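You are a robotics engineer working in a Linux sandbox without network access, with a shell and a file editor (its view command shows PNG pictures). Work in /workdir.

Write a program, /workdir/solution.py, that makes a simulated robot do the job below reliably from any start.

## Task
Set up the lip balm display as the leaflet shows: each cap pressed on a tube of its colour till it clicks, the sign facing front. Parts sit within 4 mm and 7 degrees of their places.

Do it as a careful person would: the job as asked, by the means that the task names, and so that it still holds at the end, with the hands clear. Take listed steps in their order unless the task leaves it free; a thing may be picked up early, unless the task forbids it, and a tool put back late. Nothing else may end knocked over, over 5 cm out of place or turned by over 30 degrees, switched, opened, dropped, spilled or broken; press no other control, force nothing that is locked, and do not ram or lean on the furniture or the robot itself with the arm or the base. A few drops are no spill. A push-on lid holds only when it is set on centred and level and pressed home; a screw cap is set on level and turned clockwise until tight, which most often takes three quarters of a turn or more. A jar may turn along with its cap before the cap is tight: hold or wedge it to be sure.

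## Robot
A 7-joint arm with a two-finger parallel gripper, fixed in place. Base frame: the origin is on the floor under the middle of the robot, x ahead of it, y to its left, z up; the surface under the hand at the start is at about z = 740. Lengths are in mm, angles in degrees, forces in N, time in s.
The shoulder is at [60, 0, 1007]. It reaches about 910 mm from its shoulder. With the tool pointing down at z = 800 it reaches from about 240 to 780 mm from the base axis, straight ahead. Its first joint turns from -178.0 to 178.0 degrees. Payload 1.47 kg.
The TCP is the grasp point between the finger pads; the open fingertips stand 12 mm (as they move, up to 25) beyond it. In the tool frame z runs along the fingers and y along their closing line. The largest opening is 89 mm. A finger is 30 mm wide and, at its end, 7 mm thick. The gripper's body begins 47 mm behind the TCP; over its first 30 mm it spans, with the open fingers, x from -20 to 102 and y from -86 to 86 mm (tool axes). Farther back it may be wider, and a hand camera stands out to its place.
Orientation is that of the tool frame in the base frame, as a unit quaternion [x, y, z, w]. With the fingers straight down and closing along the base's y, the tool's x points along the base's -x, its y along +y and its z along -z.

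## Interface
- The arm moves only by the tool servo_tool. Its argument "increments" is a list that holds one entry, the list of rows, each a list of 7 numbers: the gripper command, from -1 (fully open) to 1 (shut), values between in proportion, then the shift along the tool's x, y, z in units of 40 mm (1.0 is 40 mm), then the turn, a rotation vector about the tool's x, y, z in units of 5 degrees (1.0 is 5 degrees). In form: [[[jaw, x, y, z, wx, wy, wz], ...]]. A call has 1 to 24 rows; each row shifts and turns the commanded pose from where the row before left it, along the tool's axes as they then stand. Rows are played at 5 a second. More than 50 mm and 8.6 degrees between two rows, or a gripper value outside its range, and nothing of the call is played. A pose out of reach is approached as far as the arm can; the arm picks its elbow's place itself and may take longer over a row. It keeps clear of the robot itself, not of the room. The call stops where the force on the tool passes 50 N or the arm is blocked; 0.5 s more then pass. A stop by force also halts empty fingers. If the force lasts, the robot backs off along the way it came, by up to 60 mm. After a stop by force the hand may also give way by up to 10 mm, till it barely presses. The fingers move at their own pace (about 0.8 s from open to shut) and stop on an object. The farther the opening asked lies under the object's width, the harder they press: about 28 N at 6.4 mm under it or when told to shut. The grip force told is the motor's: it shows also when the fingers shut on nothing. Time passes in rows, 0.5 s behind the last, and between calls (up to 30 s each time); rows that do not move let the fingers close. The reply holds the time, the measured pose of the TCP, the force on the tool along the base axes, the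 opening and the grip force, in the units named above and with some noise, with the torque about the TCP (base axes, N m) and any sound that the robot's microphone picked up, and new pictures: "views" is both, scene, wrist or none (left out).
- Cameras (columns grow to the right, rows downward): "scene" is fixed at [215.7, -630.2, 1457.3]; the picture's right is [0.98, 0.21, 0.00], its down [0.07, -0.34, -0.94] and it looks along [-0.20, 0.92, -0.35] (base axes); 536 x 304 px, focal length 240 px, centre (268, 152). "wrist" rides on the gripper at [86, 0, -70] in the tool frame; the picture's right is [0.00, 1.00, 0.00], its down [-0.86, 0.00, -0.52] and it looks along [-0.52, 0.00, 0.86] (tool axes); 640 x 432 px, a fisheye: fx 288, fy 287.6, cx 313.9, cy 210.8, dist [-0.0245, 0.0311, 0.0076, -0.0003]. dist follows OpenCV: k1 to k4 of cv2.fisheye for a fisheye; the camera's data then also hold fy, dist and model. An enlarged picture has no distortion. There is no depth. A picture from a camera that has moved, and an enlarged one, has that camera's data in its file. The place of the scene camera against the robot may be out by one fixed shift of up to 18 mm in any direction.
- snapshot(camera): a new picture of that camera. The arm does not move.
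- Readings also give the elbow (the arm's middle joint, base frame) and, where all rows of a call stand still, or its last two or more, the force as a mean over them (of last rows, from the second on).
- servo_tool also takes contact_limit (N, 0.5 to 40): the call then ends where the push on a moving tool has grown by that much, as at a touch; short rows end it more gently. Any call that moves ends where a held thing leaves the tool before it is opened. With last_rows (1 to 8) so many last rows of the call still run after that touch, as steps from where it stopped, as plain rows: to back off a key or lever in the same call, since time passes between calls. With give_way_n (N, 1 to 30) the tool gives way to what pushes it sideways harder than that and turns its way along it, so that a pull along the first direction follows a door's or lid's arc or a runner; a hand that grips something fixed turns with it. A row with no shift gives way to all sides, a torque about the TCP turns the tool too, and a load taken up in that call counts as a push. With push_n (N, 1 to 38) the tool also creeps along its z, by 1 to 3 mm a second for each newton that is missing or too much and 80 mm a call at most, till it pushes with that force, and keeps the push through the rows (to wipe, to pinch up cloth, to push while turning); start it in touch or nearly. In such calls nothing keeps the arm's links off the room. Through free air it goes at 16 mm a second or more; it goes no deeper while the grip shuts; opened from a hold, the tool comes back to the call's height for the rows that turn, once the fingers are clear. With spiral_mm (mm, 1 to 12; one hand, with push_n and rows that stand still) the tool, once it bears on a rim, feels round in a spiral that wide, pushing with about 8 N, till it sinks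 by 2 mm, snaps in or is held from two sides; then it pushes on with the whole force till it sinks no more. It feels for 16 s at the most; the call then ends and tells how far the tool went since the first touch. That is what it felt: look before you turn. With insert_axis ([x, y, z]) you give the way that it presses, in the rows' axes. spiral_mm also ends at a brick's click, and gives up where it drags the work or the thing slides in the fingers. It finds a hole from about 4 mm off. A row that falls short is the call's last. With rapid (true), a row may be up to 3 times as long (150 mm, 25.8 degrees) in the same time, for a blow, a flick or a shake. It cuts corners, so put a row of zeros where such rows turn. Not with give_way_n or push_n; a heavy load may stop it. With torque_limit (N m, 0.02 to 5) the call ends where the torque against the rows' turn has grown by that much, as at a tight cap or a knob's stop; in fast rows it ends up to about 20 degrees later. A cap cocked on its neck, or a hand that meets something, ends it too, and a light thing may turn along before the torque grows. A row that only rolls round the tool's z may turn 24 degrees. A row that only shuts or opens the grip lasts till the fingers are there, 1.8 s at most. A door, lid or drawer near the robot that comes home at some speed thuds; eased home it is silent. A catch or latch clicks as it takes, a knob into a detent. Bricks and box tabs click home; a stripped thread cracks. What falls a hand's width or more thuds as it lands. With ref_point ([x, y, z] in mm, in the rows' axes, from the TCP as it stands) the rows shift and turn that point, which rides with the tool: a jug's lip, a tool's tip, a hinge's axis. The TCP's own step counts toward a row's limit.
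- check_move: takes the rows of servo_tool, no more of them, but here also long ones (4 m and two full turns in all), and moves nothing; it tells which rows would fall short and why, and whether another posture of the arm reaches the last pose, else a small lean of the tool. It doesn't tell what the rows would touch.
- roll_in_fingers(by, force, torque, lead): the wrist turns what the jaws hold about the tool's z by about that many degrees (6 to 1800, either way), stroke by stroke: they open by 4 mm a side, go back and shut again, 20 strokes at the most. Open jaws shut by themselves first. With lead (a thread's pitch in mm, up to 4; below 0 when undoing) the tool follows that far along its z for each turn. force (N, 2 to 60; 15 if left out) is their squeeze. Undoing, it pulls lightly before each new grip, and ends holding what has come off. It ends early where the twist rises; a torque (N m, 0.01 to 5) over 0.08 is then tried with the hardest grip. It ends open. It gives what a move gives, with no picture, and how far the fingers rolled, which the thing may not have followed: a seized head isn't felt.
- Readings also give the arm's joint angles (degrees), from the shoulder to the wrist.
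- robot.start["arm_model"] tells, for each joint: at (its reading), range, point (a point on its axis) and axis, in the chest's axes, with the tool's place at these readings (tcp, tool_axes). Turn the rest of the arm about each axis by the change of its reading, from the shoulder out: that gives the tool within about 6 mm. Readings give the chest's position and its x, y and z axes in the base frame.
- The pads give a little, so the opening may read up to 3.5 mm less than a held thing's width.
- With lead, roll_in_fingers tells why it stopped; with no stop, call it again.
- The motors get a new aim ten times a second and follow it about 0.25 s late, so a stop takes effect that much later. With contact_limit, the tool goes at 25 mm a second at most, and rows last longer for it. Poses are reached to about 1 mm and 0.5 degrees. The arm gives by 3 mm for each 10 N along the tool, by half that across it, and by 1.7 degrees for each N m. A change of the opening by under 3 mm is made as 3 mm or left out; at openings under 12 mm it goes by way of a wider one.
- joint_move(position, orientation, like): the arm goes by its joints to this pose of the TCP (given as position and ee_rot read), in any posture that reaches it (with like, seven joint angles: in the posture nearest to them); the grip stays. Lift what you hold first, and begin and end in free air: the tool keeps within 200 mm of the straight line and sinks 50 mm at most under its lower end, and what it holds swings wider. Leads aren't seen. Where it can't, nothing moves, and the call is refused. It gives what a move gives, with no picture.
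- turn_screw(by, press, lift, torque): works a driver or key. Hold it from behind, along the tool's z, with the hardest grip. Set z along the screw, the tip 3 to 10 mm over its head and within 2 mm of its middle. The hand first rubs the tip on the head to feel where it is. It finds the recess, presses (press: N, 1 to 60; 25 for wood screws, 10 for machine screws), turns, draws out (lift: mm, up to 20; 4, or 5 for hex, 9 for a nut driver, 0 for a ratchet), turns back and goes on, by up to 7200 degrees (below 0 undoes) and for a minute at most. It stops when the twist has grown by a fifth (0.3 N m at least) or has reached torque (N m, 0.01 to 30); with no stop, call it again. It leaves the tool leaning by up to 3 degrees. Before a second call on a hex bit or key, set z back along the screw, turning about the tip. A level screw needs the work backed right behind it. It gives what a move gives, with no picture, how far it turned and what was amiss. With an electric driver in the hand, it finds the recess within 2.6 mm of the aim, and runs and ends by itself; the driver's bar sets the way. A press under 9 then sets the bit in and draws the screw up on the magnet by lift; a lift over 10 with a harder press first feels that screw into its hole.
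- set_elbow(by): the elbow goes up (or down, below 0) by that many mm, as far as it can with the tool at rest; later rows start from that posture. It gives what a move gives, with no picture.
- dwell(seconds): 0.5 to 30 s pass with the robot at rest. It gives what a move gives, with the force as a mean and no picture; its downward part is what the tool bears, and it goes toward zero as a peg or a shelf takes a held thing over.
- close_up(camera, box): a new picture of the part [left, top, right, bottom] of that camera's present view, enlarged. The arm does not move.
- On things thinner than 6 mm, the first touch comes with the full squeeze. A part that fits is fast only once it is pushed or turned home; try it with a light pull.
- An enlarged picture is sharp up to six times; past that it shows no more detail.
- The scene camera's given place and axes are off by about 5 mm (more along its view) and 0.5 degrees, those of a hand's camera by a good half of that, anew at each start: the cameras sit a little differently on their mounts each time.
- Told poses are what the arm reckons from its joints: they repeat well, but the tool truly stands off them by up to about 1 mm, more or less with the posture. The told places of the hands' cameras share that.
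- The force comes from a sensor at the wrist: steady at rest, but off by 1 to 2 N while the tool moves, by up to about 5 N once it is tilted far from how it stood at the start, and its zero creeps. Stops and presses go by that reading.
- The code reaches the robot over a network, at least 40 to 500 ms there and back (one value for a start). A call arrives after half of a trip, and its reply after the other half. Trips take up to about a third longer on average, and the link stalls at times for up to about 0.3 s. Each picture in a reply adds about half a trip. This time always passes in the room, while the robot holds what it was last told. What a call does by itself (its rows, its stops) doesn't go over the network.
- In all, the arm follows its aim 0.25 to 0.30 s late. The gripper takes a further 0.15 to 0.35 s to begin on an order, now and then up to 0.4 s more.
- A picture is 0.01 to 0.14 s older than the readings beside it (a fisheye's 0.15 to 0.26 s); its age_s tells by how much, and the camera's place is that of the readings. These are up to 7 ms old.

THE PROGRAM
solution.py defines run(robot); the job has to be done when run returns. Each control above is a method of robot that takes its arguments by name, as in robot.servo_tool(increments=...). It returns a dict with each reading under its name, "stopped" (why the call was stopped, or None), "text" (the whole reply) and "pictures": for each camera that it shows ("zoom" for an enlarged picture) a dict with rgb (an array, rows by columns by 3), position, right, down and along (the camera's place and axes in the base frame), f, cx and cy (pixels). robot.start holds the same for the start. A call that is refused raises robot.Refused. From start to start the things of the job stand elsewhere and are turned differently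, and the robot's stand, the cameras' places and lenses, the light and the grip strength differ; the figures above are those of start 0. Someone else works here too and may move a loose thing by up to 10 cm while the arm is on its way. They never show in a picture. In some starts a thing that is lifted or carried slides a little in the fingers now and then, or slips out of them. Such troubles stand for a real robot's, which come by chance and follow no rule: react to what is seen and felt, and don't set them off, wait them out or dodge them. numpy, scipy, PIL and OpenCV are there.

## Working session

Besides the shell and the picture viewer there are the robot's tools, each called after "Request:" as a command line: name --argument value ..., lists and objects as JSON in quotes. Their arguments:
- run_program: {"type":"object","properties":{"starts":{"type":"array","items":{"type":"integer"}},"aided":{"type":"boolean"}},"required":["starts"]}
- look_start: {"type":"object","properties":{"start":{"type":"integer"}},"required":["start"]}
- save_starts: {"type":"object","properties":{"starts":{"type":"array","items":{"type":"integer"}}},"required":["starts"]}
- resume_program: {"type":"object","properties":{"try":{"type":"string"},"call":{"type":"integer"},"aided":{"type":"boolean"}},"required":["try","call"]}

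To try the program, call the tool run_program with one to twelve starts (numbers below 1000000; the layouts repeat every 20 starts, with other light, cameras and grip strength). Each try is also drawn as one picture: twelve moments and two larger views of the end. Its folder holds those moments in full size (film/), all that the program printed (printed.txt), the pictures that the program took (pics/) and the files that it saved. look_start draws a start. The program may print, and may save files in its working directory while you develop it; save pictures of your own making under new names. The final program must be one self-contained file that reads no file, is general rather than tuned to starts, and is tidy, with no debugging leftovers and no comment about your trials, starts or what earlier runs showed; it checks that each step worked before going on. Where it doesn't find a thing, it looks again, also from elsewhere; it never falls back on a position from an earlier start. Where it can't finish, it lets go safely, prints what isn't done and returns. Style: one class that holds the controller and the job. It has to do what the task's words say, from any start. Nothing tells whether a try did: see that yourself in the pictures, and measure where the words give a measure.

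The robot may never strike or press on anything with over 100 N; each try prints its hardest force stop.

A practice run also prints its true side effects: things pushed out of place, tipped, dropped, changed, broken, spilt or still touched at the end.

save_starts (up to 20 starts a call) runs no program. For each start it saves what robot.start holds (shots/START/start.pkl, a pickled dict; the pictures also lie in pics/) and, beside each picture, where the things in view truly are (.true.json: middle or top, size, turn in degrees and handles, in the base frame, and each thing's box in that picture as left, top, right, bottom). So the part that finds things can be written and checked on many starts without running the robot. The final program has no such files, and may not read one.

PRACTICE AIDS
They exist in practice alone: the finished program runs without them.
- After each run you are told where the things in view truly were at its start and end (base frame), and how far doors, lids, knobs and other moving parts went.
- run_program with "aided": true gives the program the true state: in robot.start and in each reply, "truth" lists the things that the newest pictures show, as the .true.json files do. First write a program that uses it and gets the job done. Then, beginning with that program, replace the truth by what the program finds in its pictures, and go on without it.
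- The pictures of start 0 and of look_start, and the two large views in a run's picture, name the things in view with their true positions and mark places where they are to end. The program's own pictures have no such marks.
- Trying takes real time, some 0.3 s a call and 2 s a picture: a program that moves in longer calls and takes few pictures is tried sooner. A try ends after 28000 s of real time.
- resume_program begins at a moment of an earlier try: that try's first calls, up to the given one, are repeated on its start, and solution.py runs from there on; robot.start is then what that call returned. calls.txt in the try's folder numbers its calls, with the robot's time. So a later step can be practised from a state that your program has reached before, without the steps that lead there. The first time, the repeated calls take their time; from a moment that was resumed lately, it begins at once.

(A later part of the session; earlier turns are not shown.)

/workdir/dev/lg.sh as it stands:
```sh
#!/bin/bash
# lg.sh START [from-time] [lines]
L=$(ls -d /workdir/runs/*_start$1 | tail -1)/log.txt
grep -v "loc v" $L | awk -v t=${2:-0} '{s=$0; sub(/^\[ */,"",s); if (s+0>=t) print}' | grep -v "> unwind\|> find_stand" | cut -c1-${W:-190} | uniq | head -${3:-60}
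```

```bash
cd /workdir && cat src/40_plan.py; cat dev/drop.py; dev/lg.sh 132 600 80
```

```text
# ---------------------------------------------------------------- reach, clearance and grips

def azimuth(place):
    return heading(place[:3, 3] - SHOULDER)


def wrist_roll(hand):
    return wrap(azimuth(hand) - hand_yaw(hand))


def stretch(hand):
    """The distance from shoulder to wrist that this pose asks for."""
    x, y, z = (hand[:3, 3] - SHOULDER) @ hand[:3, :3]
    return np.hypot(z - WRIST_BEHIND, np.hypot(x, y) - WRIST_ASIDE)


def wrist_bend(hand):
    """How far the hand points under the forearm's line, as a sine; the wrist flips where this turns negative."""
    wrist = apply(hand, (0, 0, -WRIST_BEHIND)) - SHOULDER
    out, up = np.hypot(*wrist[:2]) - WRIST_ASIDE, wrist[2]
    reach = np.hypot(out, up)
    fold = np.arccos(np.clip((FOREARM ** 2 + reach ** 2 - UPPER_ARM ** 2) / (2 * FOREARM * reach), -1, 1))
    slope = np.arctan2(up, out) - fold - np.radians(FOREARM_DROOP)
    return hand[:3, 2] @ (np.sin(slope) * along(heading(wrist)) - np.cos(slope) * UP)


def flipped(hand):
    return wrist_bend(hand) < -0.2


def arm_pose(model, joints):
    """The hand's pose at these joint angles."""
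    hand = pose(model["tcp"])
    hand[:3, :3] = np.transpose(model["tool_axes"])
    for joint, at, axis, point in reversed(list(zip(joints, model["at"], model["axis"], model["point"]))):
        hand = pose(point, (joint - at) * np.array(axis)) @ shifted(hand, -np.array(point))
    return raised(hand, SHOULDER[2])


def within_reach(hand):
    for _ in range(5):
        hand = shifted(hand, (np.clip(stretch(hand), ARM_FOLDED, ARM_LENGTH) - stretch(hand)) * along(azimuth(hand)))
    return hand


@lru_cache
def hand_points(opening=OPEN):
    """Points all through the tapering fingers and between them, the gripper's body, the camera's bracket and the wrist."""
    fingers = [(x, side * (opening / 2 + share * np.interp(up, (0, 18, 34, 40), (7.5, 14, 17, 28))), fingertip(opening) - up)
               for x, side, share, up in grid(span(FINGER_HALF, FINGER_HALF / 2), (-1, 0, 1), (0, 0.5, 1), range(0, 73, 4))]
    body = [grid(np.linspace(back, 104, 12), np.linspace(-66, 66, 12), depths)
            for back, depths in ((-22, (-47, -62)), (-48, (-77, -100, -130, -160)))]
    return np.vstack([fingers, *body, grid(span(55, 11), span(55, 11), range(-310, -160, 30))])


def lowest(hand):
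    return apply(hand, hand_points())[:, 2].min()


def strain(hand, boxes, opening=OPEN, may_flip=False):
    """How awkward a pose of the hand is among these obstacles; infinite if it can't be taken."""
    length, bend = stretch(hand), wrist_bend(hand)
    if not ARM_FOLDED < length < ARM_LENGTH or flipped(hand) and not may_flip or abs(wrist_roll(hand)) > WRIST_ROLL:
        return np.inf
    points = apply(hand, hand_points(opening))
    if points[:, 2].min() < TABLE + 1:
        return np.inf
    clear = min([distance(points, box).min() for box in boxes if distance(hand[:3, 3], box) < 210 + 130 * may_flip], default=99)
    if clear < 1:
        return np.inf
    return ((wrist_roll(hand) / 130) ** 2 + (max(14 - clear, 0) / 4) ** 2 + (180 - lean_of(hand)) / 20
            + max(length + 12 - ARM_LENGTH, 0) / 8 + max(ARM_FOLDED + 60 - length, 0) / 30 + 15 * max(0.15 - bend, 0))


def headroom(points, box, margin):
    """How far the points must rise to pass over the box with that margin."""
    heights = corners_of(box)[:, 2]
    near = distance(points * (1, 1, 0) + heights.mean() * UP, box) < margin
    return heights.max() + margin - points[near, 2].min(initial=np.inf)


def make_grip(part, hand, hold, cost=0.0):
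    """hold is the part's pose in the tool frame, cost how awkward the grip is in itself."""
    endwise = min(abs(hold[1, 2]), 1.0) * lying(part)
    width = endwise * SIZE[part.kind][2] + np.sqrt(1 - endwise ** 2) * WIDTHS[part.kind]
    opening = max(width + 8, OPEN + 13 * (part.kind == "sign"))
    return SimpleNamespace(hand=hand, hold=hold, cost=cost, width=width, opening=opening, may_flip=astray(part))


def low_grip(part, point, yaw, pitch, width=0.0, cost=0.0):
    """The grip with the fingertips just over that point."""
    tips = point + (2.5 + FINGER_HALF * abs(np.sin(np.radians(pitch)))) * UP
    hand = hand_pose(tips, yaw, pitch) @ pose((0, 0, -fingertip(width)))
    return make_grip(part, hand, inverse(hand) @ part.pose, cost)


def lying_grips(part):
    """Grips that can stand the part up, and others, by its flanks or its ends, that can only move it."""
    axis, (wide, _, length) = heading(part.pose[:3, 2]), SIZE[part.kind]

    def under(at):
        return apply(part.pose, (0, 0, at)) - wide / 2 * UP
    ways = [low_grip(part, under(at), axis + turn, pitch) for turn, pitch, at in RIGHTING_GRIPS[part.kind]]
    for yaw in (axis, axis + 180):
        for at in np.linspace(5, length - 5, 2 + int(length / 30)):
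            ways += [low_grip(part, under(at) + ahead * along(yaw), yaw, pitch, cost=1)
                     for pitch, ahead in ((0, 0), (0, -11), (0, 11), (20, 10), (40, 12))]
        if length < FULL_OPENING - 8 and abs(lean_of(part.pose) - 90) < 8:
            for turn, aside, lift in grid(range(15, 180, 15) if part.kind == "cap" else (75, 90, 105), (0, -9, 9, -12, 12), (0, 6.5)):
                ways.append(low_grip(part, under(length / 2) + aside * along(yaw + turn) + lift * UP, yaw + turn, 0, length,
                                     2 + abs(aside) / 6 + lift + 8 * (turn != 90)))
    return ways


def stray_sign_grips(sign):
    """Grips by the sign's faces, over any of its edges, and by its long edges, to stand it on a short one."""
    (wide, deep, top), ways = SIZE["sign"], []
    for roll, yaw, pitch, aside in grid(range(0, 360, 90), (0, 180), (0, -25, 25, -32, 32), span(0.3, 0.15)):
        length, height = (top, wide) if roll % 180 else (wide, top)
        grip = hand_pose((aside * length, 0, height - 21), yaw, pitch) @ pose((0, 0, -FINGERTIP))
        ways.append((inverse(on_edge(roll)) @ grip, 5 * abs(aside)))
    for face, yaw, pitch, aside in grid((90, -90), (0, 180), (-12, -25), span(45, 15)):
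        tips = (aside, 0, 0.7 - deep / 2 - FINGER_HALF * np.sin(np.radians(pitch)))
        grip = hand_pose(tips, yaw, pitch) @ pose((0, 0, -fingertip(top)))
        ways.append((pose((0, 0, top / 2), (face, 0, 0)) @ grip, 6 + abs(aside) / 20))
    body = hand_points()[hand_points()[:, 2] < -40]
    return [make_grip(sign, hand, inverse(grip), cost) for grip, cost in ways
            if (hand := sign.pose @ grip)[2, 2] < -0.3 and abs(hand[2, 1]) < 0.75
            and distance(apply(hand, body), box_of(sign)).min() > 6]


def astray(part):
    """Whether it is the sign, and not found upright in the rack."""
    return part.kind == "sign" and not (part.at_home and standing(part))


def sides_to_read(sign):
    """The headings from which the sign is best seen: its printed side, unless that looks down."""
    front = -sign.pose[:3, 1]
    return range(0, 360, 120) if abs(front[2]) > 0.85 else [heading(front if front[2] > -0.3 else -front)]


def edgewise(part, grip):
    return part.kind == "sign" and abs(grip.hold[1, 2]) > 0.5


def grips(part):
    """The ways to take the part."""
    if astray(part):
        return stray_sign_grips(part)
    if lying(part):
        return lying_grips(part)
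    (height, depth), is_sign, is_cap = GRIPS[part.kind], part.kind == "sign", part.kind == "cap"
    place = upright(part.pose[:3, 3] if standing(part) else ground_under(part), heading(part.pose[:3, 0]))
    if part.kind == "tube":
        place = part.pose
    yaws, upper_end = np.arange(0, 360, TURNS[part.kind]), apply(place, (0, 0, SIZE[part.kind][2] - 18))
    ways = [low_grip(part, upper_end + 8 * along(yaw), yaw, -10) for yaw in yaws + heading(place[:3, 0]) if not standing(part)]
    for yaw, pitch, aside, lean, higher in grid(yaws, (0, 12, 24), ASIDES[part.kind], span(3.5 * is_sign, 3.5),
                                                (0, 4.5) if is_cap else [0]):
        back = FINGER_HALF * np.tan(np.radians(pitch)) * is_cap
        grip = hand_pose((0, 0, height + higher), yaw, pitch) @ pose((aside, 0, -depth - back))
        hand = place @ pose(turn=(lean, 0, 0)) @ grip
        hold = inverse(grip) if standing(part) else inverse(hand) @ part.pose
        ways.append(make_grip(part, hand, hold, (aside / (90 if is_sign else 3.6)) ** 2 + 2 * higher))
    return ways


def all_turns(kind, place):
    """The poses that count as this place."""
    return [place @ upright((0, 0, 0), a) for a in (range(0, 360, 15) if kind in ("tube", "cap") else [0])]


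def slot_places(rack, rolls):
    """The sign's poses in the rack's slot, rolled in its plane by these angles."""
    return [rack @ upright((*RACK_SLOT[:2], RESTS["sign"][1]), yaw) @ on_edge(roll) for yaw in (0, 180) for roll in rolls]


def by_top_corner(hold):
    """Whether the fingers hold the sign over a short edge, next to its top."""
    return abs(hold[2, 0]) > 0.99 and inverse(hold)[2, 3] > SIZE["sign"][2] - 20


def rolling_path(hold, place):
    """The hand's poses that roll the sign, held by a top corner, over the opposite one till it stands at
    that place; it turns by a right angle in the fingers on the way."""
    side, turn = np.sign(inverse(hold)[0, 3]), np.cross(UP, hold[:3, 2])
    return [place @ swung(pose(), (-side * SIZE["sign"][0] / 2, 0, 0), (0, side * (angle - 90) / 2, 0))
            @ inverse(swung(hold, (0, 0, FINGERTIP - 10), angle * turn)) for angle in np.linspace(0, 90, 37)]


def righted_places(part, hold, spot):
    """The poses in which the part, held so, can be left to stand at this spot of the table. To keep the hand
    off the table, some are left tilted and tip the rest of the way: a lying cap onto its foot, a part
    that was on its head onto its side."""
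    pitch = np.degrees(np.arctan2(hold[0, 2], -hold[2, 2]))
    if part.kind == "cap" and -30 < pitch < 82 or 160 < pitch < 175:
        pitch = np.clip(pitch, -12, 64)
    if abs(hold[1, 2]) > 0.2 or abs(pitch) > 70:
        return []
    places = [hand_pose((0, 0, 0), yaw, pitch) @ hold for yaw in azimuth(pose(spot)) + span(120, 20)]
    rims = np.vstack([ring((0, 0, z), SIZE[part.kind][0] / 2, 12)[0] for z in (0, SIZE[part.kind][2])])
    return [shifted(place, spot - (*middle_of(part, place)[:2], apply(place, rims)[:, 2].min())) for place in places]


def moved_places(part, hold, spot):
    """The poses at this spot of the table in which the part rests as it did; if lying, across the arm's reach."""
    rest = inverse(upright(ground_under(part), heading(part.pose[:3, 2 * lying(part)]))) @ part.pose
    turns = (-110, -90, -70, 70, 90, 110) if lying(part) else range(0, 360, 45)
    return [upright(spot, azimuth(pose(spot)) + turn) @ rest for turn in turns]


# ================================================================ practice: simulated drops
import zlib
def _scenario(self):
    rng = np.random.default_rng(globals().get("DROP_SEED") or zlib.crc32(self.lens.rgb.tobytes()))
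    self.robot.start.setdefault("arm_model", {"at": [46.97, 2.34, 0.34, 99.93, 0.02, 77.72, -132.66], "range": [[-175.0, 175.0], [-116.0, 118.0], [-175.0, 175.0], [-3.0, 181.0], [-175.0, 175.0], [-95.0, 178.0], [-175.0, 175.0]], "point": [[60.0, 0.0, 0.0], [60.0, 0.0, 0.0], [68.2, 8.7, 292.8], [103.7, 47.3, 290.6], [341.8, 305.4, 293.6], [341.8, 305.4, 293.6], [393.3, 361.3, 196.6]], "axis": [[0.0, 0.0, 1.0], [-0.731, 0.6824, 0.0], [0.0279, 0.0298, 0.9992], [-0.735, 0.6781, 0.0002], [0.6625, 0.7183, -0.2125], [-0.735, 0.6781, 0.0005], [-0.0003, 0.0005, -1.0]], "slides": [False, False, False, False, False, False, False], "tcp": [393.3, 361.4, 46.8], "tool_axes": [[-1.0, 0.0006, 0.0003], [0.0006, 1.0, 0.0005], [-0.0003, 0.0005, -1.0]]})
    _cal = DisplayJob.calibrate_camera
    def cal(self):
        if "DROP_MOUNT" in globals(): self.mount, self.stand.pose = pose(*DROP_MOUNT), upright(*DROP_STAND)
        else: _cal(self)
        for i in globals().get("DROP_DONE", []): self.steps[i].done = True
        if "DROP_MISHAP" in globals(): self.mishaps.append(np.array([*DROP_MISHAP, TABLE]))
        if "DROP_RACK" in globals():
            x, y, yaw = DROP_RACK; self.rack = upright((x, y, TABLE), yaw) @ pose((0, -20, 0)); self.mishaps.append(self.rack[:3, 3])
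    DisplayJob.calibrate_camera = cal
    if "DROP_MOUNT" in globals():
        self.stand.pose = upright(*DROP_STAND); self.outlook = azimuth(self.stand.pose); self.mount = pose(*DROP_MOUNT)
    if not self.persist("looking round", self.prepare): return
    order = DROP_STEPS
    pending = set(rng.choice(14, DROP_AT, replace=False).tolist() if isinstance(DROP_AT, int) else DROP_AT)
    _carry, _follow, _do = DisplayJob.carry, DisplayJob.follow, DisplayJob.set_in
    def set_in(self, step):
        _S.drop = self.steps.index(step) in pending; pending.discard(self.steps.index(step)); _S.follows = 0
        return _do(self, step)
    def follow(self, aims):
        if getattr(_S, "drop", False):
            _S.follows += 1
            if _S.follows == 2:
                _S.drop = False; k = int(globals().get("DROP_FRACTION", rng.uniform(0.1, 0.9)) * len(aims)); tilt = rng.choice(DROP_TILTS)
                if tilt:
                    self.play(aims[:k + 1]); self.move(raised(self.aim, DROP_LIFT) @ pose(turn=(0, tilt, 0))); self.jaws = 40; self.play([self.aim] * 4)
                else:
                    self.play(aims[:max(k - 2, 1)]); self.jaws = 40; self.play(aims[max(k - 2, 1):k + 4] or [self.aim])
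                log("DROPPED", self.held.kind, desc(self.hand @ self.grip.hold)); self.jaws = OPEN
                raise RuntimeError("dropped on purpose")
        return _follow(self, aims)
    DisplayJob.set_in, DisplayJob.follow = set_in, follow
    for i in order:
        step = self.steps[i]
        if not self.persist(step.name, self.do_step, step): print("FAILED", step.name); break
    self.persist("withdrawing", self.withdraw)
DisplayJob.run = _scenario
[ 600.6] > take_stock call 5
[ 603.5] > do_step sign  call 9
[ 603.5]   > pick sign  call 9
[ 628.8]     call 17 {'contact_limit': 5.0} p [639.6, 337.5, 817.4] F [-0.6, 0.2, -0.6] w 38.0 q [ 47  66 -42  71 -81] |  | 
[ 630.8]     opening 2.7 grip force 18.8
[ 632.6]   > set_in sign call 19
[ 637.9]     DROPPED sign [470.8 275.2 905. ] yaw -138.5 lean 0.4
[ 637.9]     !! dropped on purpose
[ 637.9]   !! dropped on purpose
[ 637.9] > get_clear call 22
[ 643.2] > do_step sign  call 26
[ 650.0]   > inspect sign call 29
[ 650.0]   > take_stock call 30
[ 658.6]     sheet v16 sign  [491.6 295.7 741.5] yaw 100.8 lean 90.0 q 0.88 err [-0.   0.3  0.5] tilt 90 yaw -79.0
[ 666.8]     sheet v27 sign  [560.9 309.  741.5] yaw -79.4 lean 90.0 q 0.97 err [0.5 0.5 0.5] tilt 90 yaw -79.0
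[ 666.8]   > stand_sign_up sign call 51
[ 666.8]     > pick sign   call 51
[ 677.3]       hollowness (right way round) v28 0.0
[ 677.3]     > slide_sign sign  call 55
[ 689.3]       grip [536. 409. 764.] roll 120 pitch 25*-1 open 78.0 cost 8.25 strain 11.6
[ 702.3]       call 64 {'contact_limit': 3} p [525.6, 301.1, 767.6] F [-0.6, 0.9, 0.2] w 0.0 q [  3 108  -2  40   3] | row 18: touch | 
[ 707.7]       call 65 {'push_n': 4} p [526.9, 372.3, 767.3] F [-0.4, -0.9, 3.9] w 0.0 q [ 3 96 -3 45  9] |  | 
[ 713.0]       call 66 {'push_n': 4} p [527.0, 439.1, 767.5] F [-1.0, -0.9, 3.7] w 0.0 q [ 4 82 -4 51 14] |  | 
[ 715.2]       call 67 {'push_n': 4} p [527.0, 462.2, 767.5] F [-0.7, -1.8, 5.0] w 0.0 q [ 4 76 -3 54 15] |  | 
[ 716.8]   > stand_sign_up sign call 68
[ 716.8]     > pick sign   call 68
[ 716.8]       grip [536. 409. 764.] roll 120 pitch 25*-1 open 78.0 cost 8.25 strain 11.6
[ 722.3]       sheet v31 sign  [489.2 431.4 741.5] yaw 98.2 lean 90.0 q 0.95 err [-0.2 -0.7  0.5] tilt 90 yaw -82.0
[ 722.3]       hollowness (right way round) v31 0.0
[ 722.3]     > slide_sign sign  call 71
[ 732.4]       grip [456. 489. 764.] roll -47 pitch 25*-1 open 78.0 cost 8.25 strain 1.7
[ 747.2]       call 80 {'contact_limit': 3} p [523.0, 438.0, 767.3] F [-0.9, 0.2, 0.0] w 0.0 q [ 7 83 -6 51  5] | row 19: touch | 
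[ 752.0]       call 81 {'push_n': 4} p [463.9, 438.0, 767.7] F [0.9, 0.5, 3.3] w 0.0 q [ 8 97 -6 45 10] |  | 
[ 753.5]   > stand_sign_up sign call 82
[ 753.5]     > pick sign   call 82
[ 753.5]       grip [456. 489. 764.] roll -47 pitch 25*-1 open 78.0 cost 8.25 strain 1.7
[ 757.8]       sheet v34 sign  [507.6 442.3 741.5] yaw -82.3 lean 90.0 q 0.82 err [-0.1 -0.3  0.5] tilt 90 yaw -82.0
[ 757.8]       hollowness (right way round) v34 0.0
[ 757.8]       grip [466. 490. 764.] roll -47 pitch 25*-1 open 78.0 cost 8.25 strain 2.5
[ 772.6]       call 90 {'contact_limit': 3} p [466.3, 490.3, 761.3] F [-0.1, 0.6, 0.3] w 78.3 q [  9  40 -25  91 -35] | row 22: touch | 
[ 775.8]       opening 69.9 grip force 21.8
[ 777.0]     > set_in_rack  call 93
[ 779.1]       > flip_wrist  call 94
[ 794.4]       opening 69.9 grip force None
[ 794.4]       hold v36 sign  [678.2 324.6 844.4] yaw 38.7 lean 90.0 q 0.96 err [ 0.7 -0.6  0.3] tilt 90 yaw 37.0
[ 794.4]          hold [-37.74  35.    42.86] -> [-37.41  35.57  42.38] turn [0.01 0.67 0.1 ]
[ 794.4]       > find_hole   call 102
[ 799.8]         call 104 {'contact_limit': 5.0} p [633.3, 332.4, 876.7] F [-1.3, 1.2, 1.1] w 69.9 q [  9 123  -1 -44  -6] | row 15: touch | 
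[ 799.8]         opening 69.9 grip force 21.9
[ 802.4]         call 106 {'contact_limit': 5.0} p [634.4, 332.4, 876.6] F [-1.5, 1.2, 1.4] w 69.9 q [  9 123  -1 -44  -6] | row 5: touch | 
[ 802.4]         opening 69.9 grip force 22.2
[ 804.9]         call 108 {'contact_limit': 5.0} p [633.9, 333.2, 876.5] F [-1.1, 0.7, 1.4] w 69.9 q [  9 123   0 -44  -6] | row 5: touch | 
[ 804.9]         opening 69.9 grip force 21.6
[ 807.6]         call 110 {'contact_limit': 5.0} p [632.9, 333.3, 876.3] F [-0.8, 1.2, 1.4] w 69.9 q [  9 123   0 -44  -6] | row 5: touch | 
[ 807.6]         opening 69.9 grip force 21.8
[ 810.1]         call 112 {'contact_limit': 5.0} p [633.1, 332.5, 876.1] F [-1.0, 1.1, 0.8] w 69.9 q [  9 123  -1 -45  -6] | row 5: touch | 
[ 810.1]         opening 69.9 grip force 22.0
[ 812.6]         call 114 {'contact_limit': 5.0} p [633.3, 331.6, 876.3] F [-1.0, 1.2, 1.5] w 69.9 q [  9 123  -1 -44  -6] | row 5: touch | 
[ 812.6]         opening 69.9 grip force 22.0
[ 815.1]         call 116 {'contact_limit': 5.0} p [633.2, 330.8, 876.0] F [-0.9, 1.6, 1.2] w 69.9 q [  9 123  -1 -45  -6] | row 5: touch | 
[ 815.1]         opening 69.9 grip force 21.6
[ 817.8]         call 118 {'contact_limit': 5.0} p [635.6, 332.4, 875.9] F [-0.7, 1.1, 1.0] w 69.9 q [  9 123  -1 -44  -6] | row 5: touch | 
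[ 817.8]         opening 69.9 grip force 21.3
[ 820.4]         call 120 {'contact_limit': 5.0} p [635.1, 332.9, 875.6] F [-0.8, 1.1, 1.2] w 69.9 q [  9 123  -1 -45  -6] | row 5: touch | 
[ 820.4]         opening 69.9 grip force 21.8
[ 823.1]         call 122 {'contact_limit': 5.0} p [634.1, 333.8, 875.3] F [-1.1, 1.3, 1.0] w 69.9 q [  9 123   0 -45  -6] | row 6: touch | 
[ 823.1]         opening 69.9 grip force 21.4
[ 825.7]         call 124 {'contact_limit': 5.0} p [632.7, 333.1, 874.8] F [-0.9, 1.4, 0.9] w 69.9 q [  9 123   0 -45  -6] | row 6: touch | 
[ 825.7]         opening 69.9 grip force 22.0
[ 828.4]         call 126 {'contact_limit': 5.0} p [632.0, 332.7, 874.4] F [-1.5, 0.7, 2.6] w 69.9 q [  9 123   0 -45  -6] | row 6: touch | 
[ 828.4]         opening 69.9 grip force 21.5
[ 831.1]         call 128 {'contact_limit': 5.0} p [631.6, 331.9, 873.9] F [-1.0, 1.4, 1.5] w 69.9 q [  9 124   0 -45  -6] | row 5: touch | 
[ 831.1]         opening 69.9 grip force 21.8
[ 833.7]         call 130 {'contact_limit': 5.0} p [631.6, 330.4, 873.1] F [-0.7, 1.6, 0.9] w 69.9 q [  9 124  -1 -45  -6] | row 6: touch | 
[ 833.7]         opening 69.9 grip force 21.5
[ 836.4]         call 132 {'contact_limit': 5.0} p [633.4, 330.7, 872.9] F [-1.2, 1.2, 1.3] w 69.9 q [  9 123  -1 -46  -6] | row 5: touch | 
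[ 836.4]         opening 69.9 grip force 21.5
[ 839.2]         call 134 {'contact_limit': 5.0} p [633.6, 330.3, 872.0] F [-1.1, 1.2, 0.7] w 69.9 q [  9 123  -1 -45  -6] | row 6: touch | 
[ 839.2]         opening 69.9 grip force 21.5
[ 842.0]         call 136 {'contact_limit': 5.0} p [634.7, 330.5, 871.0] F [-0.9, 1.6, 1.3] w 69.9 q [  9 123  -1 -46  -6] | row 6: touch | 
```

```bash
cd /workdir && dev/lg.sh 132 842 120 | grep -v "opening"; ls runs/061_start132 runs/061_start132/pics | head -80; cat dev/v.py
```

```text
[ 842.0]         call 136 {'contact_limit': 5.0} p [634.7, 330.5, 871.0] F [-0.9, 1.6, 1.3] w 69.9 q [  9 123  -1 -46  -6] | row 6: touch | 
[ 844.9]         call 138 {'contact_limit': 5.0} p [635.5, 331.7, 870.1] F [-1.4, 1.4, 1.6] w 69.9 q [  9 122  -1 -45  -6] | row 6: touch | 
[ 847.6]         call 140 {'contact_limit': 5.0} p [635.6, 332.5, 868.9] F [-0.9, 1.6, 0.8] w 69.9 q [  9 122   0 -46  -6] | row 6: touch | 
[ 847.6]       > release call 140
[ 851.3]   > stand_sign_up sign call 142
[ 851.3]     > free_spots call 142
[ 865.8]     > pick sign  call 149
[ 865.8] end cpu 32
runs/061_start132:
calls.txt
film
film.png
fits.pkl
log.txt
pics
printed.txt
solution.py
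v001.pkl
v002.pkl
v003.pkl
v004.pkl
v005.pkl
v006.pkl
v007.pkl
v008.pkl
v009.pkl
v010.pkl
v011.pkl
v012.pkl
v013.pkl
v014.pkl
v015.pkl
v016.pkl
v017.pkl
v018.pkl
v019.pkl
v020.pkl
v021.pkl
v022.pkl
v023.pkl
v024.pkl
v025.pkl
v026.pkl
v027.pkl
v028.pkl
v029.pkl
v030.pkl
v031.pkl
v032.pkl
v033.pkl
v034.pkl
v035.pkl
v036.pkl
v037.pkl
v038.pkl

runs/061_start132/pics:
382_zoom.json
382_zoom.png
383_wrist.json
383_wrist.png
387_wrist.json
387_wrist.png
389_wrist.json
389_wrist.png
390_zoom.json
390_zoom.png
391_zoom.json
391_zoom.png
393_zoom.json
393_zoom.png
397_zoom.json
397_zoom.png
411_wrist.json
411_wrist.png
413_zoom.json
413_zoom.png
415_wrist.json
415_wrist.png
416_zoom.json
416_zoom.png
417_zoom.json
417_zoom.png
418_zoom.json
418_zoom.png
420_wrist.json
420_wrist.png
421_zoom.json
# usage: v.py START:n,n,n [START:n ...] [size]   -> dev/out.png with the fits drawn
exec(open('/workdir/dev/lib.py').read())
ims=[];size=500
for a in sys.argv[1:]:
    if ':' not in a: size=int(a); continue
    s,ns=a.split(':'); F=raw(rundir(s),'fits')
    for n in ns.split(','):
        v=lv(s,n); im=draw(v,[(Part(k,c,sunk=su),P) for tag,m,k,c,su,P,q in F if m==int(n) and q>0.35])
        cv2.putText(im,f'{s[-8:]}:{n}',(8,24),0,0.8,(0,255,255),2); ims.append(im)
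sheet(ims,3 if len(ims)!=4 else 2,size)
```

```bash
cd /workdir && cat src/30_vision.py
```

```text
# ---------------------------------------------------------------- pictures

def table_colour(rgb):
    """The colour of the bare table, which serves as white."""
    pixels = rgb[::3, ::3].reshape(-1, 3) + 1.0
    tint = np.log(pixels[:, ::2] / pixels[:, 1:2])
    white, limit = np.array([0.05, -0.08]), 0.2
    for _ in range(4):
        grey = (np.linalg.norm(tint - white, axis=1) < limit) & (pixels[:, 1] > np.median(pixels[:, 1]))
        if grey.sum() < 50:
            return np.full(3, pixels[:, 1].mean())
        white, limit = np.median(tint[grey], 0), 0.08
    return np.median(pixels[grey], 0)


def make_view(picture, mount, white, hand, opening, boxes):
    """A picture with its camera's pose put right by mount, and the boxes of what may block its view."""
    left, _, right = np.linalg.svd(np.array([picture["right"], picture["down"], picture["along"]]).T)
    told = pose(picture["position"])
    told[:3, :3] = left @ right
    return SimpleNamespace(
        told=told, camera=told @ mount, hand=hand, cache={}, boxes=boxes,
        fingers=[(hand, low, high) for low, high in finger_boxes(opening)],
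        focal=np.array([picture["f"], picture.get("fy", picture["f"])]),
        centre=np.array([picture["cx"], picture["cy"]]), fisheye=picture.get("dist"),
        rgb=picture["rgb"], image=(picture["rgb"] / white).astype(np.float32))


def project(view, points, camera=None):
    camera = view.camera if camera is None else camera
    local = (np.asarray(points, float) - camera[:3, 3]) @ camera[:3, :3]
    if view.fisheye is None:
        return local[..., :2] / np.maximum(local[..., 2:], 1.0) * view.focal + view.centre
    angle = np.arctan2(np.linalg.norm(local[..., :2], axis=-1, keepdims=True), local[..., 2:])
    bent = angle * (1 + sum(k * np.minimum(angle, 1.4) ** (2 * i + 2) for i, k in enumerate(view.fisheye)))
    return unit(local[..., :2]) * bent * view.focal + view.centre


def pixels_per_mm(view, point):
    return view.focal[0] / np.linalg.norm(np.asarray(point) - view.camera[:3, 3])


def sample(image, pixels, outside=0.0):
    """The image at an array of pixels (..., 2)."""
    flat = pixels.reshape(-1, 2).astype(np.float32)
    rows = np.resize(flat, (len(flat) // 1024 + 1, 1024, 2))
    values = cv2.remap(image, rows, None, cv2.INTER_LINEAR, borderValue=(outside,) * 4)
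    return values.reshape(-1, *image.shape[2:])[:len(flat)].reshape(*pixels.shape[:-1], *image.shape[2:])


def inside(view, points):
    pixels = project(view, points)
    return ((pixels > 4) & (pixels < np.array(view.image.shape[1::-1]) - 5)).all(1)


def hidden(view, points, middle):
    """Which points lie outside the picture, or behind the hand or a thing other than that at middle."""
    boxes = view.fingers + [box for box in view.boxes if distance(middle, box) > 4]
    return ~inside(view, points) | behind(points, boxes, view.camera[:3, 3])


def colour_map(view, colour):
    """1 where the picture has that colour."""
    if "hsv" not in view.cache:
        view.cache["hsv"] = cv2.split(cv2.cvtColor(cv2.GaussianBlur(view.image, (0, 0), 0.8), cv2.COLOR_RGB2HSV))
    if colour not in view.cache:
        hue, strength, value = view.cache["hsv"]

        def tint(low, high, least, most=1.0):
            return (hue > low) & (hue < high) & (strength > least) & (strength <= most) & (value > 0.1)
        masks = {"mint": lambda: tint(112, 172, 0.13), "rose": lambda: tint(305, 356, 0.12),
                 "honey": lambda: tint(37, 62, 0.53) | tint(42, 62, 0.3),
                 "wood": lambda: tint(29, 50, 0.24, 0.6), "brown": lambda: tint(12, 31, 0.33),
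                 "blue": lambda: tint(190, 240, 0.2), "green": lambda: tint(80, 172, 0.12),
                 "table": lambda: (strength < 0.14) & (value > 0.3), "lit": lambda: (strength < 0.14) & (value > 0.68)}
        view.cache[colour] = masks[colour]().astype(np.float32)
    return view.cache[colour]


def edge_map(view, blur):
    """How strongly an edge runs through each pixel, as (cos, sin) of twice its normal's angle."""
    blur = max(0.7, round(blur * 2) / 2)
    if blur not in view.cache:
        smooth = cv2.GaussianBlur(view.image, (0, 0), 0.6 * blur)
        scale = 0.3 * blur / (smooth.mean(2, keepdims=True) + 0.2)
        gx, gy = cv2.Sobel(smooth, -1, 1, 0) * scale, cv2.Sobel(smooth, -1, 0, 1) * scale
        tensor = cv2.GaussianBlur(np.dstack([(gx * gx - gy * gy).sum(2), (2 * gx * gy).sum(2),
                                             (gx * gx + gy * gy).sum(2)]), (0, 0), 0.6 * blur)
        size = np.sqrt(tensor[..., 2:])
        view.cache[blur] = np.ascontiguousarray(tensor[..., :2] / (size + 1e-4) / (size + 0.15))
    return view.cache[blur]


def seen_edges(view, part, place):
    """The part's outline at that place: its points in its own frame and in the base frame, and
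    their normals in the picture."""
    local, tangents = outline(part.kind, apply(inverse(place), view.camera[:3, 3]))
    keep = apply(place, local)[:, 2] > foot_of(part, place)[2] + part.sunk - 0.01
    local, tangents = local[keep], tangents[keep]
    points = apply(place, local)
    run = unit(project(view, apply(place, local + 0.2 * tangents)) - project(view, points))
    return local, points, run[:, ::-1] * (1, -1)


def colour_share(view, part, place, shifts):
    """How much of the part's skin shows its colour, for each shift of the place."""
    colour, points = skin(part.kind, part.colour, apply(inverse(place), view.camera[:3, 3]))
    points = apply(place, points)
    visible = ~hidden(view, points, middle_of(part, place))
    if abs(shifts).max() < 12 and visible.sum() > 2:
        points = points[visible]
    return sample(colour_map(view, colour), project(view, points + shifts[:, None])).mean(1)


def scan(view, part, places, shifts, step, count):
    """The count best (score, pose) among all shifts of the places, well apart from one another."""
    found = []
    for place in places:
        middle = shifts.mean(0)
        place, moves = shifted(place, middle), shifts - middle
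        colours = colour_share(view, part, place, moves)
        likely = np.argsort(-colours)[:2500]
        likely = likely[colours[likely] > 0.3]
        if not len(likely):
            continue
        _, points, normals = seen_edges(view, part, place)
        thin = slice(None, None, max(1, len(points) // 100))
        if count == 1:
            thin = ~hidden(view, points, middle_of(part, place))
        doubled = np.stack([normals[:, 0] ** 2 - normals[:, 1] ** 2, 2 * normals.prod(1)], 1)[thin]
        edges = edge_map(view, 0.6 * step * pixels_per_mm(view, points.mean(0)))
        fits = (sample(edges, project(view, points[thin] + moves[likely, None])) * doubled).sum(2).mean(1)
        scores = fits + 0.3 * colours[likely]
        for _ in range(count):
            best = scores.argmax()
            if scores[best] > 0:
                found.append((scores[best], shifted(place, moves[likely[best]])))
            scores[np.linalg.norm(moves[likely] - moves[likely[best]], axis=1) < 3 * step] = 0
    return sorted(found, key=lambda item: -item[0])[:count]


def match_edges(view, part, place, reach):
    """For the outline's visible points: the nearest clear edge within reach (mm) in the picture."""
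    local, points, normals = seen_edges(view, part, place)
    visible = ~hidden(view, points, middle_of(part, place))
    local, points, normals = local[visible], points[visible], normals[visible]
    scale = pixels_per_mm(view, apply(place, local.mean(0)) if len(local) else place[:3, 3])
    reach = max(reach * scale, 1.5)
    steps = span(reach + 2, 0.5)
    pixels = project(view, points)
    across = normals[:, None, None] * steps[:, None, None]
    beside = (normals[:, ::-1] * (1, -1))[:, None, None] * span(1.5, 0.75)[:, None]
    profile = sample(view.image, pixels[:, None, None] + across + beside, np.nan).mean(2)
    rise = np.linalg.norm(profile[:, 4:] - profile[:, :-4], axis=2)
    rise = np.nan_to_num(rise / (profile.mean(2).mean(1, keepdims=True) + 0.2))
    before, here, after = rise[:, :-2], rise[:, 1:-1], rise[:, 2:]
    offsets = steps[3:-3] + 0.25 * (before - after) / np.minimum(before - 2 * here + after, -1e-9)
    peaks = (here >= before) & (here > after) & (here > 0.045)
    merit = np.where(peaks, np.minimum(here, 0.5) ** 0.7 * np.exp(-np.where(peaks, offsets / reach, 0) ** 2), 0)
    best = (np.arange(len(local)), merit.argmax(1))
    found = peaks[best]
    offset = np.where(found, offsets[best], np.inf)
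    met = local[abs(offset) < max(0.9, 0.3 * scale)]
    return SimpleNamespace(local=local[found], normals=normals[found], weight=np.minimum(here[best][found] / 0.2, 1),
                           pixels=pixels[found] + normals[found] * offset[found, None], scale=scale,
                           met=met, share=len(met) / max(len(local), 28))


def edge_errors(view, matches, place, camera=None):
    """How far (mm) the outline lies from the edges that were matched."""
    apart = project(view, apply(place, matches.local), camera) - matches.pixels
    return (apart * matches.normals).sum(1) / matches.scale


def refine(view, part, place, play, frame=None, reaches=(2.0, 1.2, 0.7, 0.5)):
    """Fits the pose to the picture's edges. play tells how far it may shift along and turn about
    the axes of frame (by default, level axes at its own origin). Returns pose and quality."""
    frame = pose(place[:3, 3]) if frame is None else frame
    within, play, change = inverse(frame) @ place, np.asarray(play, float), np.zeros(6)

    def placed(by):
        return frame @ pose(*np.split(by * play, 2)) @ within
    for reach in reaches:
        matches = match_edges(view, part, placed(change), reach)
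        if len(matches.local) < 8:
            return place, 0.0
        for _ in range(3):
            errors = edge_errors(view, matches, placed(change))
            slopes = np.stack([(edge_errors(view, matches, placed(change + 1e-3 * axis)) - errors) / 1e-3
                               for axis in np.eye(6)], 1)
            weights = matches.weight / (1 + (errors / max(0.3 * reach, 0.4 / matches.scale)) ** 2) / 0.3 ** 2
            change -= np.linalg.solve(slopes.T * weights @ slopes + np.eye(6), slopes.T * weights @ errors + change)
    place = placed(change)
    matches = match_edges(view, part, place, reaches[-1])
    colour = colour_share(view, part, place, np.zeros((1, 3)))[0]
    return place, matches.share * min(1.0, 0.4 + colour)


def locate(view, part, places, shifts, step, play, frame=None, count=3):
    """The best (pose, quality) of the part among all shifts of the places."""
    fits = [refine(view, part, place, play, frame, (1.2 * step, 0.7 * step, 0.7, 0.5))
            for _, place in scan(view, part, places, shifts, step, count)]
    return max(fits, key=lambda fit: fit[1], default=(places[0], 0.0))


def settle(view, post):
    """The best (pose, quality) of a leaning post near its present pose: at another slope, or rolled."""
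    low = min(axis_of(post), key=lambda point: point[2])
    places = [swung(post.pose, low, slope * along(heading(post.pose[:3, 2]) + 90)) @ upright((0, 0, 0), roll)
              for slope, roll in grid((-6, 0, 6), range(0, 88, 22))]
    return max((locate(view, post, [place], grid(span(6, 1.5), span(6, 1.5), [0]), 1.5, (3, 3, 0.7, 8, 8, 8), pose(low), 1)
                for place in places), key=lambda fit: fit[1])


def straight_edges(view):
    """The longest straight edges of an enlarged picture, as the normals of their planes through the eye."""
    found = [cv2.createLineSegmentDetector().detect(channel)[0] for channel in cv2.split(view.rgb)]
    ends = np.vstack([np.zeros((0, 1, 4))] + [some for some in found if some is not None]).reshape(-1, 2, 2)
    ends = ends[np.argsort(-np.linalg.norm(ends[:, 0] - ends[:, 1], axis=1))]
    rays = unit(np.dstack([(ends - view.centre) / view.focal, np.ones(ends.shape[:2])])) @ view.camera[:3, :3].T
    normals = np.zeros((0, 3))
    for pair in rays:
        if len(normals) < 50 and (abs(normals @ pair.T).max(1) > 2 / view.focal[0]).all():
            normals = np.vstack([normals, unit(np.cross(*pair))])
    return normals


def sheets(view):
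    """The poses, low over the table, in which four straight edges of the picture would frame the sign."""
    (wide, deep, top), edges, eye = SIZE["sign"], straight_edges(view), view.camera[:3, 3]
    pairs = edges[np.argwhere(np.triu((abs(edges @ edges.T) > 0.72) & (abs(edges @ edges.T) < 0.998)))]
    runs = unit(np.cross(pairs[:, 0], pairs[:, 1]))
    long, short = np.nonzero(abs(runs @ runs.T) < 0.1)
    normals = unit(np.cross(runs[long], runs[short]))
    rays = np.cross(pairs[long, :, None], pairs[short, None]).reshape(-1, 4, 3)
    corners = rays / (rays @ normals[:, :, None] + 1e-12)
    length, height = [np.linalg.norm(corners[:, other] - corners[:, 0], axis=1) for other in (1, 2)]
    corners *= (np.sign(corners[:, 0] @ view.camera[:3, 2]) * (wide + top) / (length + height + 1e-12))[:, None, None]
    levels = eye[2] + corners[..., 2] - TABLE
    in_front = (corners @ view.camera[:3, 2]).min(1) > 40
    for index in np.flatnonzero(in_front & (abs(length * top - height * wide) < 0.08 * height * wide)
                                & (levels.min(1) > -12) & (levels.min(1) < 115)):
        middle, run = corners[index].mean(0), runs[long[index]]
        away = normals[index] * np.sign(normals[index] @ middle)
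        place = pose(eye + middle + deep / 2 * away)
        place[:3, :3] = np.transpose([run, away, np.cross(run, away)])
        if sample(colour_map(view, "green"), project(view, apply(place, grid(span(55, 11), [0], span(28, 7))))).mean() < 0.2:
            place = place @ upright((0, 0, 0), 180)
        yield place @ pose((0, 0, -top / 2))


def framed(view, sign, place):
    """Whether each of the sign's four sides shows in the picture at that place."""
    (wide, deep, top), (x, y, z) = SIZE["sign"], match_edges(view, sign, place, 0.5).met.T
    return all((side & (abs(y) == deep / 2)).sum() > 5 for side in (x == -wide / 2, x == wide / 2, z == 0, z == top))


def fallen_sign(view):
    """The sign where it fits the picture best, whatever its pose."""
    sign = new_part("sign")
    likely = sorted((place for place in sheets(view) if colour_share(view, sign, place, np.zeros((1, 3)))[0] > 0.5),
                    key=lambda place: -match_edges(view, sign, place, 1.5).weight.sum())[:8]
    for place in likely:
        place, quality = refine(view, sign, place, (6, 6, 6, 4, 4, 4), pose(middle_of(sign, place)), (3, 2, 1, 0.7, 0.5))
        if quality > max(sign.quality, 0.8) and foot_of(sign, place)[2] > TABLE - 7 and framed(view, sign, place):
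            sign.pose, sign.quality = grounded(sign, place), quality
    return sign


def refit_sign(view, sign, radius):
    """The sign within radius of its known pose, or wherever it shows whole; in the rack, it may have tipped in the slot."""
    view.boxes = [box for box in view.boxes if distance(middle_of(sign), box) > 4]
    found, hinge = new_part("sign", sunk=sign.sunk) if sign.sunk else fallen_sign(view), np.cross(UP, sign.pose[:3, 1])
    if found.pose is None:
        places = [swung(sign.pose, foot_of(sign), lean * hinge) for lean in span(radius / 3 * bool(sign.sunk), 2)]
        play = (3, 3, 0.01, 1.5, 1.5, 3) if sign.sunk else (2, 2, 0.7, 0.7, 0.7, 1)
        found.pose, found.quality = locate(view, found, places, grid(span(radius, 1.5), span(radius, 1.5), [0]), 1.5, play,
                                           pose(foot_of(sign) if sign.sunk else middle_of(sign)))
    elif found.pose[:3, 2] @ sign.pose[:3, 2] < 0:
        found.pose = end_for_end(found)
    return found


def calibrate(views, stand):
    """The camera's true pose in its told frame, and the stand's pose, from views on all sides."""
    matches = []
    for view in views:
        place, quality = locate(view, stand, [stand.pose @ upright((0, 0, 0), a) for a in span(3, 1.5)],
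                                grid(span(22, 2), span(22, 2), span(12, 6)), 2, (5, 5, 5, 0.5, 0.5, 3), count=2)
        if quality > 0.5:
            matches.append((view, match_edges(view, stand, place, 0.5), place))
    if len(matches) < 3 or max(gap(m[2], matches[0][2]) for m in matches) > 32:
        return None

    def unpack(x):
        return pose(x[:3], x[3:6]), stand.pose @ upright((x[6], x[7], 0), x[8])

    def errors(x):
        mount, place = unpack(x)
        return np.concatenate([edge_errors(view, found, place, view.told @ mount) for view, found, _ in matches]
                              + [x[:6] * (0.2, 0.2, 0.2, 2, 2, 2)])
    result = least_squares(errors, np.zeros(9), loss="soft_l1", f_scale=0.5)
    return unpack(result.x) if np.median(abs(result.fun)) < 0.5 else None


def on_level(view, pixel, level):
    """The point at that height which shows at a pixel of the fisheye's picture."""
    offset = (np.asarray(pixel) - view.centre) / view.focal
    angle = bent = np.linalg.norm(offset)
    for _ in range(5):
        angle = bent / (1 + sum(k * angle ** (2 * i + 2) for i, k in enumerate(view.fisheye)))
    ray = view.camera[:3, :3] @ np.append(unit(offset) * np.sin(angle), np.cos(angle))
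    return view.camera[:3, 3] + ray * (level - view.camera[2, 3]) / min(ray[2], -0.05)


def blobs(view, colour, least, most):
    """The patches of that colour within the arm's reach and of a size (mm) between least and most,
    as points a little over the table."""
    _, _, stats, middles = cv2.connectedComponentsWithStats(colour_map(view, colour).astype(np.uint8))
    spots = [(on_level(view, middle, TABLE + 30), np.sqrt(stat[4])) for stat, middle in zip(stats[1:], middles[1:])
             if stat[4] > 8]
    return [spot for spot, size in spots
            if least < size / pixels_per_mm(view, spot) < most and 150 < np.linalg.norm((spot - SHOULDER)[:2]) < 840]


def ground_share(view, colour, point, *radii):
    """How much of the level rings round the point shows that colour."""
    points = np.vstack([ring(point, radius, 24)[0] for radius in radii])
    return sample(colour_map(view, colour), project(view, points)).mean()


def covers_neck(view, cap):
    """Whether the cap's colour shows where a bare tube has its white neck."""
    facing = heading(apply(inverse(cap.pose), view.camera[:3, 3]))
    band = [0.42 * SIZE["cap"][0] * along(facing + turn) + z * UP for turn, z in grid((-50, -15, 15, 50), (8, 10, 12))]
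    return sample(colour_map(view, cap.colour), project(view, apply(cap.pose, band))).mean() > 0.72


def hollowness(view, part, place):
    """How sharply a cap's mouth or a post's slot stands out from its border where that pose would have it;
    an end that is out of sight gets the benefit of the doubt."""
    if part.kind == "cap":
        probes = [(place, -UP, [ring((0, 0, z), radius, 24)[0] for radius in (5.3, 7.3)]) for z in span(1.5 * lying(part), 1.5)]
    else:
        top = SIZE["post"][2]
        probes = [(place @ upright((0, 0, 0), roll), face, [line + (0, y, 0) for y in (0, -4.2, 4.2)])
                  for roll in range(0, 360, 90)
                  for face, line in ((UP, grid(range(2, 7), [0], [top])), (along(0), grid([7], [0], top - np.arange(4, 41, 6))))]
    contrasts = []
    for frame, face, lines in probes:
        points = apply(frame, lines)
        facing = unit(view.camera[:3, 3] - points[0].mean(0)) @ frame[:3, :3] @ face
        inner, *border = sample(view.image, project(view, points))
        steps = np.linalg.norm(inner - np.clip(inner, np.min(border, 0), np.max(border, 0)), axis=1)
        if facing > 0.15 and hidden(view, points[0], middle_of(part)).mean() < 0.5:
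            contrasts.append(np.percentile(steps / np.linalg.norm(border[0] + 0.02, axis=1), 30))
        elif face[2]:
            contrasts.append(FAINTEST_HOLLOW[part.kind])
    return max(contrasts)


def logo_contrast(view, sign, place):
    """How much greener the sign is round the leaf of its logo than on it, where that pose would have it."""
    leaf, ground = [apply(place @ pose(LOGO, (90, 0, 0)), ring((0, 0, 0), radius, 24)[0]) for radius in (2.5, 15)]
    return np.subtract(*sample(colour_map(view, "green"), project(view, np.array([ground, leaf]))).mean(1))


def right_way_round(view, part):
    """Above 0 where the picture shows the part's ends as its pose has them, below 0 where swapped."""
    mark = logo_contrast if part.kind == "sign" else hollowness
    return mark(view, part, part.pose) - mark(view, part, end_for_end(part))
```

```bash
cd /workdir && grep -n "v36\|v37" runs/061_start132/log.txt | head; python dev/v.py 132:36 1000; ls runs/061_start132/film
```

```text
73:[ 794.4]       hold v36 sign  [678.2 324.6 844.4] yaw 38.7 lean 90.0 q 0.96 err [ 0.7 -0.6  0.3] tilt 90 yaw 37.0
75:[ 794.4]       loc v36 empty rack wood [636.4 333.1 740. ] yaw -58.2 lean 0.0 q 0.40 
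00_595s.png
01_626s.png
02_626s.png
03_660s.png
04_696s.png
05_736s.png
06_736s.png
07_776s.png
08_818s.png
09_866s.png
10_866s.png
11_866s.png
```

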